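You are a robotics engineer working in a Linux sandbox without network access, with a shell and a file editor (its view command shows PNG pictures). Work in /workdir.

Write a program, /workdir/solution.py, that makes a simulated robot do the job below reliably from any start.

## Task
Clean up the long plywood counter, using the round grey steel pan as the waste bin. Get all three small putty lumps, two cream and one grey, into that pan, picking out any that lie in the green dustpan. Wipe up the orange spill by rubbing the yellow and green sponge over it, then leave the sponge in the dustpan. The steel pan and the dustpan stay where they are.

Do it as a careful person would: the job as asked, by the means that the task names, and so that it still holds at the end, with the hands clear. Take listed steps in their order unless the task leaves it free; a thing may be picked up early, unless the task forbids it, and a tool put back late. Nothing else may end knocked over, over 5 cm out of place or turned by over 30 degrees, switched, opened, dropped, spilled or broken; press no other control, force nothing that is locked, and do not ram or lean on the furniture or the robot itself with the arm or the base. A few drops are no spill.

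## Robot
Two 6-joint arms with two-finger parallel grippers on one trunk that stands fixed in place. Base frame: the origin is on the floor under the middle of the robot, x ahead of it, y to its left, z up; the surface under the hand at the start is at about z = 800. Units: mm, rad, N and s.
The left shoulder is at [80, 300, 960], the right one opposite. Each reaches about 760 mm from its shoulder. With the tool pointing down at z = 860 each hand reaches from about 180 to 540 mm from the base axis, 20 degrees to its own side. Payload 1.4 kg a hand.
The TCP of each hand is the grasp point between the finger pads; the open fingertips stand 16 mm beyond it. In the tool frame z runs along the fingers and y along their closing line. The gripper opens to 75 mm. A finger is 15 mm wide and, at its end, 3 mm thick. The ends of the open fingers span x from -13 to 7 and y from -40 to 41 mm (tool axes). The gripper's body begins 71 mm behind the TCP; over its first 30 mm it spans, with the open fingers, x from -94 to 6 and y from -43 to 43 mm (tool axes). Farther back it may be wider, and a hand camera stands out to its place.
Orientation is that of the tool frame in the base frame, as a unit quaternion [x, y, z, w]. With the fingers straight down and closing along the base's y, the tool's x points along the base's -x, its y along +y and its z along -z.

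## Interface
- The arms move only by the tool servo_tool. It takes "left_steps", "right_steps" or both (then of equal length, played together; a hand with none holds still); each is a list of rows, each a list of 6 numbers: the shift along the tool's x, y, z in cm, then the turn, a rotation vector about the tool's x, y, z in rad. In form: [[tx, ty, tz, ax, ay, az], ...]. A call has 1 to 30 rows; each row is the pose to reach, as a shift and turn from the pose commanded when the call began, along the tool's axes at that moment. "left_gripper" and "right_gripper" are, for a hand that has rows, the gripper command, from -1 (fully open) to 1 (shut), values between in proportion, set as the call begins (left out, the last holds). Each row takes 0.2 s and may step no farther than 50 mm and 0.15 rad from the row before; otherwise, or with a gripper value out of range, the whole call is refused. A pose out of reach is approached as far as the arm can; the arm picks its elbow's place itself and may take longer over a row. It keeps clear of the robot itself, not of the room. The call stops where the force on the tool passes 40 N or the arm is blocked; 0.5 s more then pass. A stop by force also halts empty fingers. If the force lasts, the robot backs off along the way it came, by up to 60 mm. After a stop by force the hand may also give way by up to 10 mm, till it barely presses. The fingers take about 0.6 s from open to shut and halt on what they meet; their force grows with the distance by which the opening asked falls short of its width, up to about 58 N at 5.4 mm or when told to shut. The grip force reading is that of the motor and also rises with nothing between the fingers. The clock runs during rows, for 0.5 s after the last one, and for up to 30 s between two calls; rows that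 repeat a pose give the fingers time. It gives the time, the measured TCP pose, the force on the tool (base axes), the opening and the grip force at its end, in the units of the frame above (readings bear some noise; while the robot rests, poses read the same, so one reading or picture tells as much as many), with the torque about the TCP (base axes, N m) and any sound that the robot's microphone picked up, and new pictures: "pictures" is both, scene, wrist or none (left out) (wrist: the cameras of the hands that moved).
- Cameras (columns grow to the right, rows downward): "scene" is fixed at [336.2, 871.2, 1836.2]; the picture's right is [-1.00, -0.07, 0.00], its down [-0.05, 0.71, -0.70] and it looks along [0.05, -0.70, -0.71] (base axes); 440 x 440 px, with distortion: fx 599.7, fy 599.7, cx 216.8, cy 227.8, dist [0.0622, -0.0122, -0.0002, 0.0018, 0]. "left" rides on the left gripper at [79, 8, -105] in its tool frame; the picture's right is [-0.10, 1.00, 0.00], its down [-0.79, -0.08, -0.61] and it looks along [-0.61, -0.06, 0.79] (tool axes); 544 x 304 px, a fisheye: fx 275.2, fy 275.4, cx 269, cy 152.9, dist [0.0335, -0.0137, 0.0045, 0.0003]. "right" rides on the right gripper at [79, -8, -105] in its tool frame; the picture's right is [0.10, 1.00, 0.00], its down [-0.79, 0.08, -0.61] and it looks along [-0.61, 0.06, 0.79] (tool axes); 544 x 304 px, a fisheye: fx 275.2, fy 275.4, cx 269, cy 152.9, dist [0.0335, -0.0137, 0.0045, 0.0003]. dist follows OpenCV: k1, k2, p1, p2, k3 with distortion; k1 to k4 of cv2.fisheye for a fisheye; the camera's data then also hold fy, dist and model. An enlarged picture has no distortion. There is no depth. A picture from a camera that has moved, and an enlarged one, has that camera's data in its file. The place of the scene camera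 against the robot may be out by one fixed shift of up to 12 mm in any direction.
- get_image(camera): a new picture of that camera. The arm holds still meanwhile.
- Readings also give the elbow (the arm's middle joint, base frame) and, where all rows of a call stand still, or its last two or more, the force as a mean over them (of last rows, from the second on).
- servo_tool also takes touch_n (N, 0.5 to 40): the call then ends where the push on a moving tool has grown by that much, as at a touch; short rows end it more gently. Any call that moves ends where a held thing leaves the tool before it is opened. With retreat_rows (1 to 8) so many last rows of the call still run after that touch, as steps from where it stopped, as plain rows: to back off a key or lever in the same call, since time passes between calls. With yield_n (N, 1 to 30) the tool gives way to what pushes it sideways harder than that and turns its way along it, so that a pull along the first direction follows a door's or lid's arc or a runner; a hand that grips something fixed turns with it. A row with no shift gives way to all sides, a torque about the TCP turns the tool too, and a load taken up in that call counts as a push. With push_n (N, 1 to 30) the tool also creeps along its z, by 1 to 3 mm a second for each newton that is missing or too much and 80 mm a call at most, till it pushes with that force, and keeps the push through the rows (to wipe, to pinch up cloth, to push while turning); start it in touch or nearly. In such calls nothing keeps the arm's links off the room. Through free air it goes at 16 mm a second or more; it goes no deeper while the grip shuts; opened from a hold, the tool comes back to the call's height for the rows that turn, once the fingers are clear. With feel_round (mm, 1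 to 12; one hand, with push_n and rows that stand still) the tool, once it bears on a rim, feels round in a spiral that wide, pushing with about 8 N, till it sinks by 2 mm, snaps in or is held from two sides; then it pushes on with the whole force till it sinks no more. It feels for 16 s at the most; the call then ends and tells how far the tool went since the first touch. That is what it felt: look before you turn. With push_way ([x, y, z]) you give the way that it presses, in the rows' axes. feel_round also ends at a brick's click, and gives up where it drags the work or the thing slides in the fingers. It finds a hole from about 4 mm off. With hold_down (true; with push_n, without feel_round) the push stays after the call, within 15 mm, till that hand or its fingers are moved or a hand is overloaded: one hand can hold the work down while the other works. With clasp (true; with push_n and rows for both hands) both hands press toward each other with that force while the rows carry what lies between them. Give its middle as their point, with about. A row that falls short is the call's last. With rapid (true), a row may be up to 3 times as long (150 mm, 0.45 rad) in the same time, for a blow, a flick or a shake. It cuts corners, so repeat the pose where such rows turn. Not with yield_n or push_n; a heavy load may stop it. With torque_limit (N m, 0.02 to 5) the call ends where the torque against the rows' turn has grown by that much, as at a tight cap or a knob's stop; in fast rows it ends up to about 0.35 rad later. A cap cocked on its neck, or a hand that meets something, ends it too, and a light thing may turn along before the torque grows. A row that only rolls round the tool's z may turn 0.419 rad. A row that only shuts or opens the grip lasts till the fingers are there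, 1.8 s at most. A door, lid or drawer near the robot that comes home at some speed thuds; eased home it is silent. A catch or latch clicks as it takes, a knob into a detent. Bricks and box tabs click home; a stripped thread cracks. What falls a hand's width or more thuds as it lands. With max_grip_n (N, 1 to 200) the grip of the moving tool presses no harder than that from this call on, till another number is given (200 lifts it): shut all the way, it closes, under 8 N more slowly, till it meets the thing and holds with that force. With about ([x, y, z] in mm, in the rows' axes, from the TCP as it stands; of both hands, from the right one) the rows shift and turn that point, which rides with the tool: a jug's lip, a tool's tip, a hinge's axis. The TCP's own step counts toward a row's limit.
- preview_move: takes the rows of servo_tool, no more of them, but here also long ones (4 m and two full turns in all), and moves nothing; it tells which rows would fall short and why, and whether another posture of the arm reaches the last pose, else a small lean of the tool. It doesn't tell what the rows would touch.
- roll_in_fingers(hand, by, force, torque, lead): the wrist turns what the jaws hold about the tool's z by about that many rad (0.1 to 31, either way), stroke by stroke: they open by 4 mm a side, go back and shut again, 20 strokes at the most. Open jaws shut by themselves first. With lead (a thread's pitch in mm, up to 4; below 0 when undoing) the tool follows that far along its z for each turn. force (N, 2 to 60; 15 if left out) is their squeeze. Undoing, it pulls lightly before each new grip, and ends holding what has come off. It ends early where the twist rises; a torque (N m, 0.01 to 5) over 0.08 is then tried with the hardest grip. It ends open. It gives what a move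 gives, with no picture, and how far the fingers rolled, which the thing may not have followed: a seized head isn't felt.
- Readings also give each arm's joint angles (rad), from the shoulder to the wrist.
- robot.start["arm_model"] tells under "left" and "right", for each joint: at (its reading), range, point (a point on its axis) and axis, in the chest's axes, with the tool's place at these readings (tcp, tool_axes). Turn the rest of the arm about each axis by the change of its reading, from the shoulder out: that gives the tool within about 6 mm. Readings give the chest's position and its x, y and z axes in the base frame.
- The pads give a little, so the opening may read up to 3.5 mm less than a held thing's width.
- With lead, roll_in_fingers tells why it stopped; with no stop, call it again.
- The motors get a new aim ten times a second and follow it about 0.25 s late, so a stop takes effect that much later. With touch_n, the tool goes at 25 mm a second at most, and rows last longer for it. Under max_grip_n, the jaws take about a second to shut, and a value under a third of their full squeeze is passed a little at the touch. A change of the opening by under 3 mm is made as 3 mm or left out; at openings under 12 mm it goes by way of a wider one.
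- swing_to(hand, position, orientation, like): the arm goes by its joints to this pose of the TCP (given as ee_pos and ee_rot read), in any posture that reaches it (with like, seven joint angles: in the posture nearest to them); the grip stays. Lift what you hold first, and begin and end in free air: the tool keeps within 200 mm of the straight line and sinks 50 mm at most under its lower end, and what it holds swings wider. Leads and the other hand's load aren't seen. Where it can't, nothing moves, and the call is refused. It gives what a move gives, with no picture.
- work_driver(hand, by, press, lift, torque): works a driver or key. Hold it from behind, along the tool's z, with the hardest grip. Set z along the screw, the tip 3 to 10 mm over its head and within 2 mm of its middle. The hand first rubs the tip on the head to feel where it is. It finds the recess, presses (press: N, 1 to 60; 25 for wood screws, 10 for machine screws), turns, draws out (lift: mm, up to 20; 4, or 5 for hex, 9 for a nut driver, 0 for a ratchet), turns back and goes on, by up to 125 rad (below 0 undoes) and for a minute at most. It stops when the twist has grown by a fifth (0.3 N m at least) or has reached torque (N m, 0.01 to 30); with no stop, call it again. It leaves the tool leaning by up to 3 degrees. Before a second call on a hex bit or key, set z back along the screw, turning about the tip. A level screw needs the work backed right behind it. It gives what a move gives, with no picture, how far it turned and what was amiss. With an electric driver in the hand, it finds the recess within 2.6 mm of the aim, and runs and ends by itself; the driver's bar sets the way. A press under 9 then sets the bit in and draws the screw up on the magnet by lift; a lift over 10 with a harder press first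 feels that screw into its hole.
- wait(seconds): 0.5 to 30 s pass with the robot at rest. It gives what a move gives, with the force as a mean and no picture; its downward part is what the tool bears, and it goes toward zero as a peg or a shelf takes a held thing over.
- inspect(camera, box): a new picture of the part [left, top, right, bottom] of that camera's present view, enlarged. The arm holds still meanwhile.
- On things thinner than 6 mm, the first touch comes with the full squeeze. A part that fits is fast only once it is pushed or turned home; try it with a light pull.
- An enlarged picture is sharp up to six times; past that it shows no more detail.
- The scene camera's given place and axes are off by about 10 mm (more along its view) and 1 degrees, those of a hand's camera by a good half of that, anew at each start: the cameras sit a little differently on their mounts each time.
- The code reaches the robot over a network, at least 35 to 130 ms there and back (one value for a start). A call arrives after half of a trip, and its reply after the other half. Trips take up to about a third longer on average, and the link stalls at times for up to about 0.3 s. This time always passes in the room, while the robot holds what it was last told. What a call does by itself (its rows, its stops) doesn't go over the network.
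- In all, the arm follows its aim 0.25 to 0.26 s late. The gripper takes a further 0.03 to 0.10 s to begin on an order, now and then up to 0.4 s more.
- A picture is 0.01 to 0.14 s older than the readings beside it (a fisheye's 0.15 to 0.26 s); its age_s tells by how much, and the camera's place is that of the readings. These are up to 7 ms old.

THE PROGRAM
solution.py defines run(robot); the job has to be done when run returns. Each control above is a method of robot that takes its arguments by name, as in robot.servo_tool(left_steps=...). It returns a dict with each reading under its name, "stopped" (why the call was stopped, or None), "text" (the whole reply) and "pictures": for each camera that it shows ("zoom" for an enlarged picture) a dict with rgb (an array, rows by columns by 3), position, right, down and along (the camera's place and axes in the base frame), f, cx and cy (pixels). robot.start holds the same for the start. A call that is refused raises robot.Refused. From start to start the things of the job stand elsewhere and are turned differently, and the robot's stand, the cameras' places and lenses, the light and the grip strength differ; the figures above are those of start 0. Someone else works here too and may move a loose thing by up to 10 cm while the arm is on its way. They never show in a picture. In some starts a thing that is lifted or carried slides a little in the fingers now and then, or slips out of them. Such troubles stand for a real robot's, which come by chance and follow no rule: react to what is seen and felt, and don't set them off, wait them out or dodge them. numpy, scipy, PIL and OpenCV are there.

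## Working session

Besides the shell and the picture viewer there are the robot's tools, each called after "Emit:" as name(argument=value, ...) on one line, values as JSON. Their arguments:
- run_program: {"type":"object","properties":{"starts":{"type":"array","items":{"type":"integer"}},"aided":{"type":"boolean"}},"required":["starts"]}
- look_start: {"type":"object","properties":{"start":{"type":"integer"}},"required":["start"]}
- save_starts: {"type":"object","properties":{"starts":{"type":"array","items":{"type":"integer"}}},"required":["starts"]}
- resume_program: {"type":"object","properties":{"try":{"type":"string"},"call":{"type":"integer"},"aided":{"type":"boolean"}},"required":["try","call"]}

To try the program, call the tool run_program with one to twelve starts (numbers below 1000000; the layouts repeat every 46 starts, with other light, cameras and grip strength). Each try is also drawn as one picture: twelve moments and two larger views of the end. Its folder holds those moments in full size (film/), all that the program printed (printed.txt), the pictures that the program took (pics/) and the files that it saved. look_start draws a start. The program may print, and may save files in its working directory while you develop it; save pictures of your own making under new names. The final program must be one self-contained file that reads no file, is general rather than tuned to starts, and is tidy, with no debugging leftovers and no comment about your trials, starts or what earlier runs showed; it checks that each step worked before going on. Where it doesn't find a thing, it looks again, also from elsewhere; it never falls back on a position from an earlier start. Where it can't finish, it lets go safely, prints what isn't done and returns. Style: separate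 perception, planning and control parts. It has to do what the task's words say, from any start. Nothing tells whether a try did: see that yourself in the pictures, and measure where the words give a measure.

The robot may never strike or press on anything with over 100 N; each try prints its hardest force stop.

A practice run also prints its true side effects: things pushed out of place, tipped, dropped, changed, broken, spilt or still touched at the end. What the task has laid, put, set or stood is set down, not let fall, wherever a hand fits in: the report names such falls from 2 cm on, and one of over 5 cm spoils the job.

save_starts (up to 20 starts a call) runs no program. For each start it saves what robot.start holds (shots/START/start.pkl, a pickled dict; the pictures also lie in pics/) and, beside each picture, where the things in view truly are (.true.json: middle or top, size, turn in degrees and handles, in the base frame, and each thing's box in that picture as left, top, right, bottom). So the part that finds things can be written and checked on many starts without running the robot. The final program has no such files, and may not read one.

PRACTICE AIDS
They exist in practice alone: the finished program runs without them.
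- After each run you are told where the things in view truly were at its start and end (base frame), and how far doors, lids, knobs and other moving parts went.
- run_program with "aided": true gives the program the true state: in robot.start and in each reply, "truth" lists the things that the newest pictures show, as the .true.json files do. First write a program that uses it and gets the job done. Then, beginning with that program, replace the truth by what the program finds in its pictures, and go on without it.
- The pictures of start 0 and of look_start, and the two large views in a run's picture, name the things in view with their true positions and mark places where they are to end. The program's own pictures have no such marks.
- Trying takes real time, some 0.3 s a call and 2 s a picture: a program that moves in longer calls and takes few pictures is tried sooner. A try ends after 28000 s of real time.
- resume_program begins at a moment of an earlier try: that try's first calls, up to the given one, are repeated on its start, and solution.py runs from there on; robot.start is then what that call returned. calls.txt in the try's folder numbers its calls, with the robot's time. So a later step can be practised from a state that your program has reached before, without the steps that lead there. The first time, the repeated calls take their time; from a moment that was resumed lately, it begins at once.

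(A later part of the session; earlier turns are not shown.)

View /workdir/view/w_final44.png

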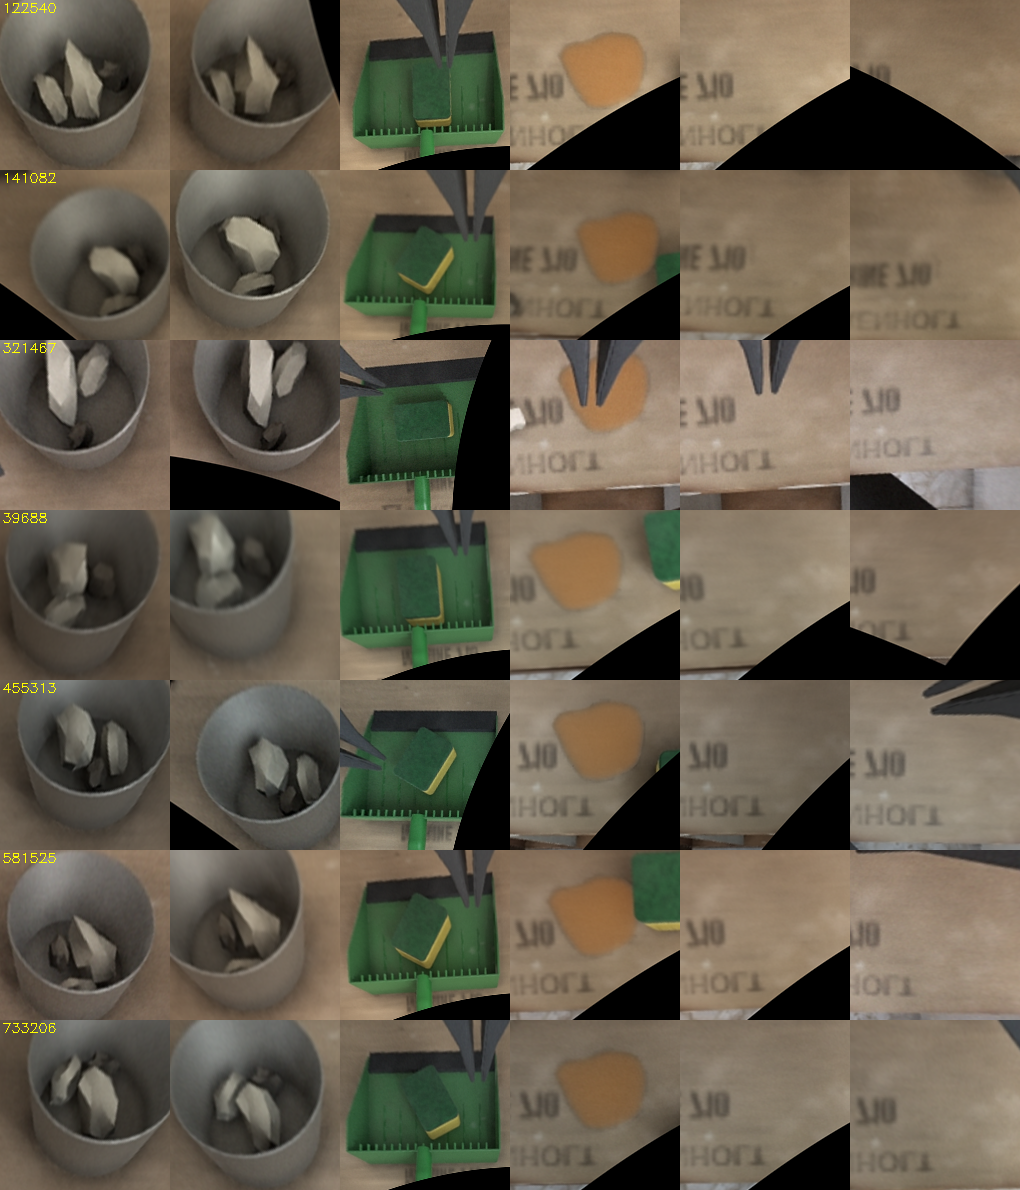

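View /workdir/view/w_pan39688.png

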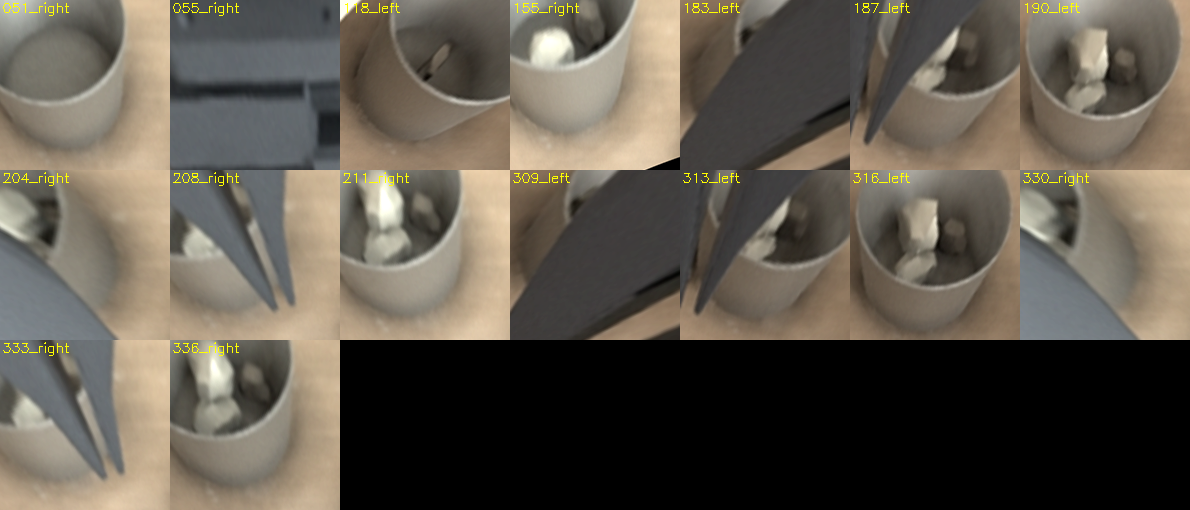

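Emit:
run_program(starts=[91829,56982,91721,140976,653563,458461,428630])

```text
start 91829: the program ran to its end; ended at 597 s after 297 calls; force stops 0; side effects: putty lump was let fall 2 cm into its place; picture: runs/045_start91829/film.png
truly, at the start (base frame, mm): putty lump middle [550.0, -270.0, 818.0], turned -90.0 degrees; drip pan middle [682.0, -7.0, 825.0], turned 37.0 degrees; putty lump middle [547.0, 185.0, 810.0], turned 172.0 degrees; putty lump middle [476.0, 200.0, 807.0], turned -126.0 degrees; sponge middle [473.0, -67.0, 816.0]; dustpan middle [512.0, -270.0, 832.0], turned 0.0 degrees; disc sander switch middle [476.0, 530.0, 871.0], slid to -0.0 (shut 0.0, open 12.0); disc sander middle [473.0, 536.0, 856.0], turned -58.0 degrees; masonry bit middle [770.0, 199.0, 805.0], turned -82.0 degrees
truly, at the end (base frame, mm): putty lump middle [703.0, -3.0, 822.0], turned 15.0 degrees; drip pan middle [682.0, -7.0, 825.0], turned 37.0 degrees; putty lump middle [685.0, 34.0, 816.0], turned -156.0 degrees; putty lump middle [681.0, -51.0, 811.0], turned -162.0 degrees; sponge middle [562.0, -273.0, 820.0]; dustpan middle [512.0, -270.0, 832.0], turned 0.0 degrees; disc sander switch middle [476.0, 530.0, 871.0], slid to -0.0 (shut 0.0, open 12.0); disc sander middle [473.0, 536.0, 856.0], turned -58.0 degrees
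truly, parts that move: disc sander switch slides from 0 (shut) to 12 (open) mm: -0 at the start, -0 to -0 on the way, -0 at the end
Done.

start 56982: the program ran to its end; ended at 578 s after 302 calls; force stops 0; side effects: none; picture: runs/045_start56982/film.png
truly, at the start (base frame, mm): putty lump middle [550.0, -220.0, 818.0], turned -90.0 degrees; drip pan middle [699.0, 3.0, 825.0], turned 105.0 degrees; putty lump middle [559.0, 155.0, 810.0], turned -148.0 degrees; putty lump middle [475.0, 364.0, 807.0], turned -156.0 degrees; sponge middle [530.0, -19.0, 816.0]; dustpan middle [512.0, -220.0, 832.0], turned 0.0 degrees; disc sander switch middle [476.0, 580.0, 871.0], slid to -0.0 (shut 0.0, open 12.0); disc sander middle [473.0, 586.0, 856.0], turned -58.0 degrees; masonry bit middle [770.0, 249.0, 805.0], turned -82.0 degrees
truly, at the end (base frame, mm): putty lump middle [700.0, 24.0, 818.0], turned 178.0 degrees; drip pan middle [699.0, 3.0, 825.0], turned 105.0 degrees; putty lump middle [661.0, 3.0, 813.0], turned 149.0 degrees; putty lump middle [727.0, -17.0, 811.0], turned 165.0 degrees; sponge middle [570.0, -223.0, 820.0]; dustpan middle [513.0, -220.0, 832.0], turned 0.0 degrees; disc sander switch middle [476.0, 580.0, 871.0], slid to -0.0 (shut 0.0, open 12.0); disc sander middle [473.0, 586.0, 856.0], turned -58.0 degrees
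truly, parts that move: disc sander switch slides from 0 (shut) to 12 (open) mm: -0 at the start, -0 to -0 on the way, -0 at the end
Done.

start 91721: the program ran to its end; ended at 567 s after 301 calls; force stops 0; side effects: putty lump was let fall 3 cm into its place; picture: runs/045_start91721/film.png
truly, at the start (base frame, mm): putty lump middle [550.0, -270.0, 818.0], turned -90.0 degrees; drip pan middle [700.0, 9.0, 825.0], turned 164.0 degrees; putty lump middle [653.0, 161.0, 810.0], turned -60.0 degrees; putty lump middle [579.0, 161.0, 807.0], turned 68.0 degrees; sponge middle [457.0, -57.0, 816.0]; dustpan middle [512.0, -270.0, 832.0], turned 0.0 degrees; disc sander switch middle [476.0, 530.0, 871.0], slid to -0.0 (shut 0.0, open 12.0); disc sander middle [473.0, 536.0, 856.0], turned -58.0 degrees; masonry bit middle [770.0, 199.0, 805.0], turned -82.0 degrees
truly, at the end (base frame, mm): putty lump middle [711.0, 16.0, 818.0], turned 34.0 degrees; drip pan middle [700.0, 9.0, 825.0], turned 164.0 degrees; putty lump middle [704.0, -19.0, 814.0], turned 23.0 degrees; putty lump middle [739.0, -21.0, 810.0], turned 70.0 degrees; sponge middle [567.0, -270.0, 820.0]; dustpan middle [513.0, -270.0, 832.0], turned 0.0 degrees; disc sander switch middle [476.0, 530.0, 871.0], slid to -0.0 (shut 0.0, open 12.0); disc sander middle [473.0, 536.0, 856.0], turned -58.0 degrees
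truly, parts that move: disc sander switch slides from 0 (shut) to 12 (open) mm: -0 at the start, -0 to -0 on the way, -0 at the end
Done.

start 140976: the program ran to its end; ended at 551 s after 288 calls; force stops 0; side effects: none; picture: runs/045_start140976/film.png
truly, at the start (base frame, mm): putty lump middle [550.0, -270.0, 818.0], turned -90.0 degrees; drip pan middle [702.0, 11.0, 825.0], turned 147.0 degrees; putty lump middle [648.0, 200.0, 810.0], turned 39.0 degrees; putty lump middle [526.0, 230.0, 807.0], turned -48.0 degrees; sponge middle [511.0, -62.0, 816.0]; dustpan middle [512.0, -270.0, 832.0], turned 0.0 degrees; disc sander switch middle [476.0, 530.0, 871.0], slid to -0.0 (shut 0.0, open 12.0); disc sander middle [473.0, 536.0, 856.0], turned -58.0 degrees; masonry bit middle [770.0, 199.0, 805.0], turned -82.0 degrees
truly, at the end (base frame, mm): putty lump middle [700.0, -5.0, 825.0], turned 55.0 degrees; drip pan middle [702.0, 11.0, 825.0], turned 146.0 degrees; putty lump middle [672.0, -7.0, 814.0], turned -46.0 degrees; putty lump middle [732.0, -10.0, 811.0], turned -84.0 degrees; sponge middle [567.0, -269.0, 820.0]; dustpan middle [512.0, -270.0, 832.0], turned 0.0 degrees; disc sander switch middle [476.0, 530.0, 871.0], slid to -0.0 (shut 0.0, open 12.0); disc sander middle [473.0, 536.0, 856.0], turned -58.0 degrees
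truly, parts that move: disc sander switch slides from 0 (shut) to 12 (open) mm: -0 at the start, -0 to -0 on the way, -0 at the end
Done.

start 653563: the program ran to its end; ended at 564 s after 285 calls; force stops 0; side effects: putty lump was let fall 2 cm into its place; picture: runs/045_start653563/film.png
truly, at the start (base frame, mm): putty lump middle [500.0, -320.0, 818.0], turned -90.0 degrees; drip pan middle [655.0, -29.0, 825.0], turned -132.0 degrees; putty lump middle [344.0, 161.0, 810.0], turned -134.0 degrees; putty lump middle [497.0, 139.0, 807.0], turned -105.0 degrees; sponge middle [477.0, -134.0, 816.0]; dustpan middle [462.0, -320.0, 832.0], turned 0.0 degrees; disc sander switch middle [426.0, 480.0, 871.0], slid to -0.0 (shut 0.0, open 12.0); disc sander middle [423.0, 486.0, 856.0], turned -58.0 degrees; masonry bit middle [720.0, 149.0, 805.0], turned -82.0 degrees
truly, at the end (base frame, mm): putty lump middle [672.0, -25.0, 820.0], turned -25.0 degrees; drip pan middle [656.0, -28.0, 825.0], turned -132.0 degrees; putty lump middle [643.0, -42.0, 814.0], turned 134.0 degrees; putty lump middle [681.0, -49.0, 811.0], turned -72.0 degrees; sponge middle [496.0, -319.0, 820.0]; dustpan middle [462.0, -320.0, 832.0], turned 0.0 degrees; disc sander switch middle [426.0, 480.0, 871.0], slid to -0.0 (shut 0.0, open 12.0); disc sander middle [423.0, 486.0, 856.0], turned -58.0 degrees; chalk line reel middle [373.0, 745.0, 813.0], turned -80.0 degrees
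truly, parts that move: disc sander switch slides from 0 (shut) to 12 (open) mm: -0 at the start, -0 to -0 on the way, -0 at the end
Done.

start 458461: the program ran to its end; ended at 562 s after 283 calls; force stops 0; side effects: none; picture: runs/045_start458461/film.png
truly, at the start (base frame, mm): putty lump middle [550.0, -220.0, 818.0], turned -90.0 degrees; drip pan middle [671.0, 30.0, 825.0], turned 154.0 degrees; putty lump middle [433.0, 241.0, 810.0], turned -58.0 degrees; putty lump middle [469.0, 365.0, 807.0], turned -151.0 degrees; sponge middle [395.0, -11.0, 816.0]; dustpan middle [512.0, -220.0, 832.0], turned 0.0 degrees; disc sander switch middle [476.0, 580.0, 871.0], slid to -0.0 (shut 0.0, open 12.0); disc sander middle [473.0, 586.0, 856.0], turned -58.0 degrees; masonry bit middle [770.0, 249.0, 805.0], turned -82.0 degrees
truly, at the end (base frame, mm): putty lump middle [687.0, 49.0, 820.0], turned -147.0 degrees; drip pan middle [671.0, 30.0, 825.0], turned 154.0 degrees; putty lump middle [644.0, 30.0, 814.0], turned -69.0 degrees; putty lump middle [702.0, 9.0, 811.0], turned 141.0 degrees; sponge middle [566.0, -219.0, 820.0]; dustpan middle [514.0, -220.0, 832.0], turned 0.0 degrees; disc sander switch middle [476.0, 580.0, 871.0], slid to -0.0 (shut 0.0, open 12.0); disc sander middle [473.0, 586.0, 856.0], turned -58.0 degrees
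truly, parts that move: disc sander switch slides from 0 (shut) to 12 (open) mm: -0 at the start, -0 to -0 on the way, -0 at the end
Done.

start 428630: the program ran to its end; ended at 583 s after 289 calls; force stops 0; side effects: none; picture: runs/045_start428630/film.png
truly, at the start (base frame, mm): putty lump middle [500.0, -270.0, 818.0], turned -90.0 degrees; drip pan middle [571.0, -12.0, 825.0], turned 79.0 degrees; putty lump middle [508.0, 283.0, 810.0], turned 36.0 degrees; putty lump middle [372.0, 161.0, 807.0], turned -37.0 degrees; sponge middle [416.0, -57.0, 816.0]; dustpan middle [462.0, -270.0, 832.0], turned 0.0 degrees; disc sander switch middle [426.0, 530.0, 871.0], slid to -0.0 (shut 0.0, open 12.0); disc sander middle [423.0, 536.0, 856.0], turned -58.0 degrees; masonry bit middle [720.0, 199.0, 805.0], turned -82.0 degrees
truly, at the end (base frame, mm): putty lump middle [582.0, -21.0, 818.0], turned -171.0 degrees; drip pan middle [571.0, -12.0, 825.0], turned 79.0 degrees; putty lump middle [539.0, 3.0, 814.0], turned -59.0 degrees; putty lump middle [585.0, 13.0, 811.0], turned 28.0 degrees; sponge middle [499.0, -269.0, 820.0]; dustpan middle [462.0, -270.0, 832.0], turned 0.0 degrees; disc sander switch middle [426.0, 530.0, 871.0], slid to -0.0 (shut 0.0, open 12.0); disc sander middle [423.0, 536.0, 856.0], turned -58.0 degrees
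truly, parts that move: disc sander switch slides from 0 (shut) to 12 (open) mm: -0 at the start, -0 to -0 on the way, -0 at the end
Done.
```

```bash
cd /workdir; md5sum solution.py; ls runs | tail -8; cd dev; python3 finalview.py ../runs/045_*; ls -la /workdir/view/w.png
```

```text
63a150177e5b8282398c30391a2e240c  solution.py
044_start733206
045_start140976
045_start428630
045_start458461
045_start56982
045_start653563
045_start91721
045_start91829
-rw-r--r-- 1 agent agent 1273496 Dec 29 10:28 /workdir/view/w.png
```

View /workdir/view/w.png

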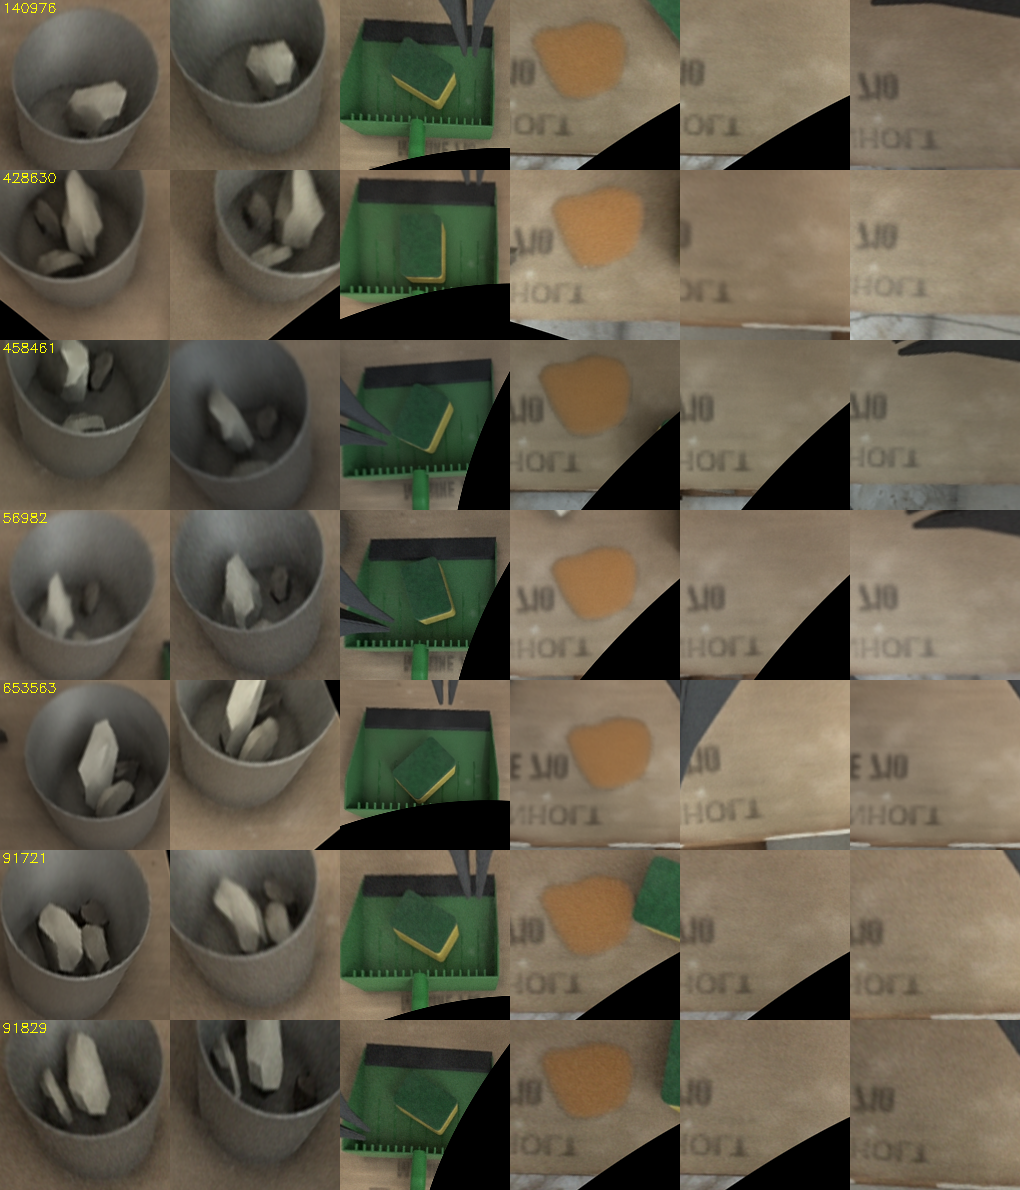

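```bash
cd /workdir; for d in runs/045_*; do echo == $d; ls $d; tail -5 $d/printed.txt; done; cat dev/finalview.py
```

```text
== runs/045_start140976
calls.txt
film
film.png
pics
printed.txt
solution.py
Done.
== runs/045_start428630
calls.txt
film
film.png
pics
printed.txt
solution.py
Done.
== runs/045_start458461
calls.txt
film
film.png
pics
printed.txt
solution.py
Done.
== runs/045_start56982
calls.txt
film
film.png
pics
printed.txt
solution.py
Done.
== runs/045_start653563
calls.txt
film
film.png
pics
printed.txt
solution.py
Done.
== runs/045_start91721
calls.txt
film
film.png
pics
printed.txt
solution.py
Done.
== runs/045_start91829
calls.txt
film
film.png
pics
printed.txt
solution.py
Done.
from lib import *
import json,os
from PIL import Image
def pics(run):
    out=[]
    for f in sorted(glob.glob(run+'/pics/*_left.json')+glob.glob(run+'/pics/*_right.json')):
        d=json.load(open(f)); d['rgb']=np.array(Image.open(f[:-4]+'png').convert('RGB')); d['name']=os.path.basename(f); out.append(d)
    return out
LENS={}
def crop(P,c,half,n=1,steep=1):
    res=[]
    for p in P:
        key=(p['f'],p['cx']); lens=LENS.get(key) or LENS.setdefault(key,Lens(p)); cam=camera_pose(p)
        g=np.stack(np.meshgrid(np.linspace(half,-half,170),np.linspace(half,-half,170),[0],indexing='ij'),-1)[:,:,0]+c
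        px=lens.project(cam.inverse().apply(g)).astype(np.float32)
        ok=(px[...,0]>0)&(px[...,0]<543)&(px[...,1]>0)&(px[...,1]<303)&~((px[...,1]>135)&(abs(px[...,0]-272)<(px[...,1]-110)*.9))
        v=cam.p-c; s=ok[35:-35,35:-35].mean()**4*(v[2]/np.linalg.norm(v))**(2*steep)/np.linalg.norm(v)
        res.append((s,cv2.remap(p['rgb'],px,None,cv2.INTER_CUBIC)))
    return [im for s,im in sorted(res,key=lambda r:-r[0])[:n]]
rows=[]
for run in sys.argv[1:]:
    P=pics(run); T=truth(start_of(run)%46)
    pan=np.r_[T['drip pan']['centre'][:2],815]; dp=np.array(T['dustpan']['centre'][:2]); spill=np.r_[dp+[-72,330],800]
    ims=crop(P[-12:],pan,85,2,2)+crop(P[-12:],np.r_[dp+[50,0],815],150)+crop(P[2:16],spill,90)+crop(P[-12:],spill,90,2)
    cv2.putText(ims[0],str(start_of(run)),(2,12),0,.45,(255,255,0),1); rows.append(np.hstack(ims))
Image.fromarray(np.vstack(rows)).save('/workdir/view/w.png')
```

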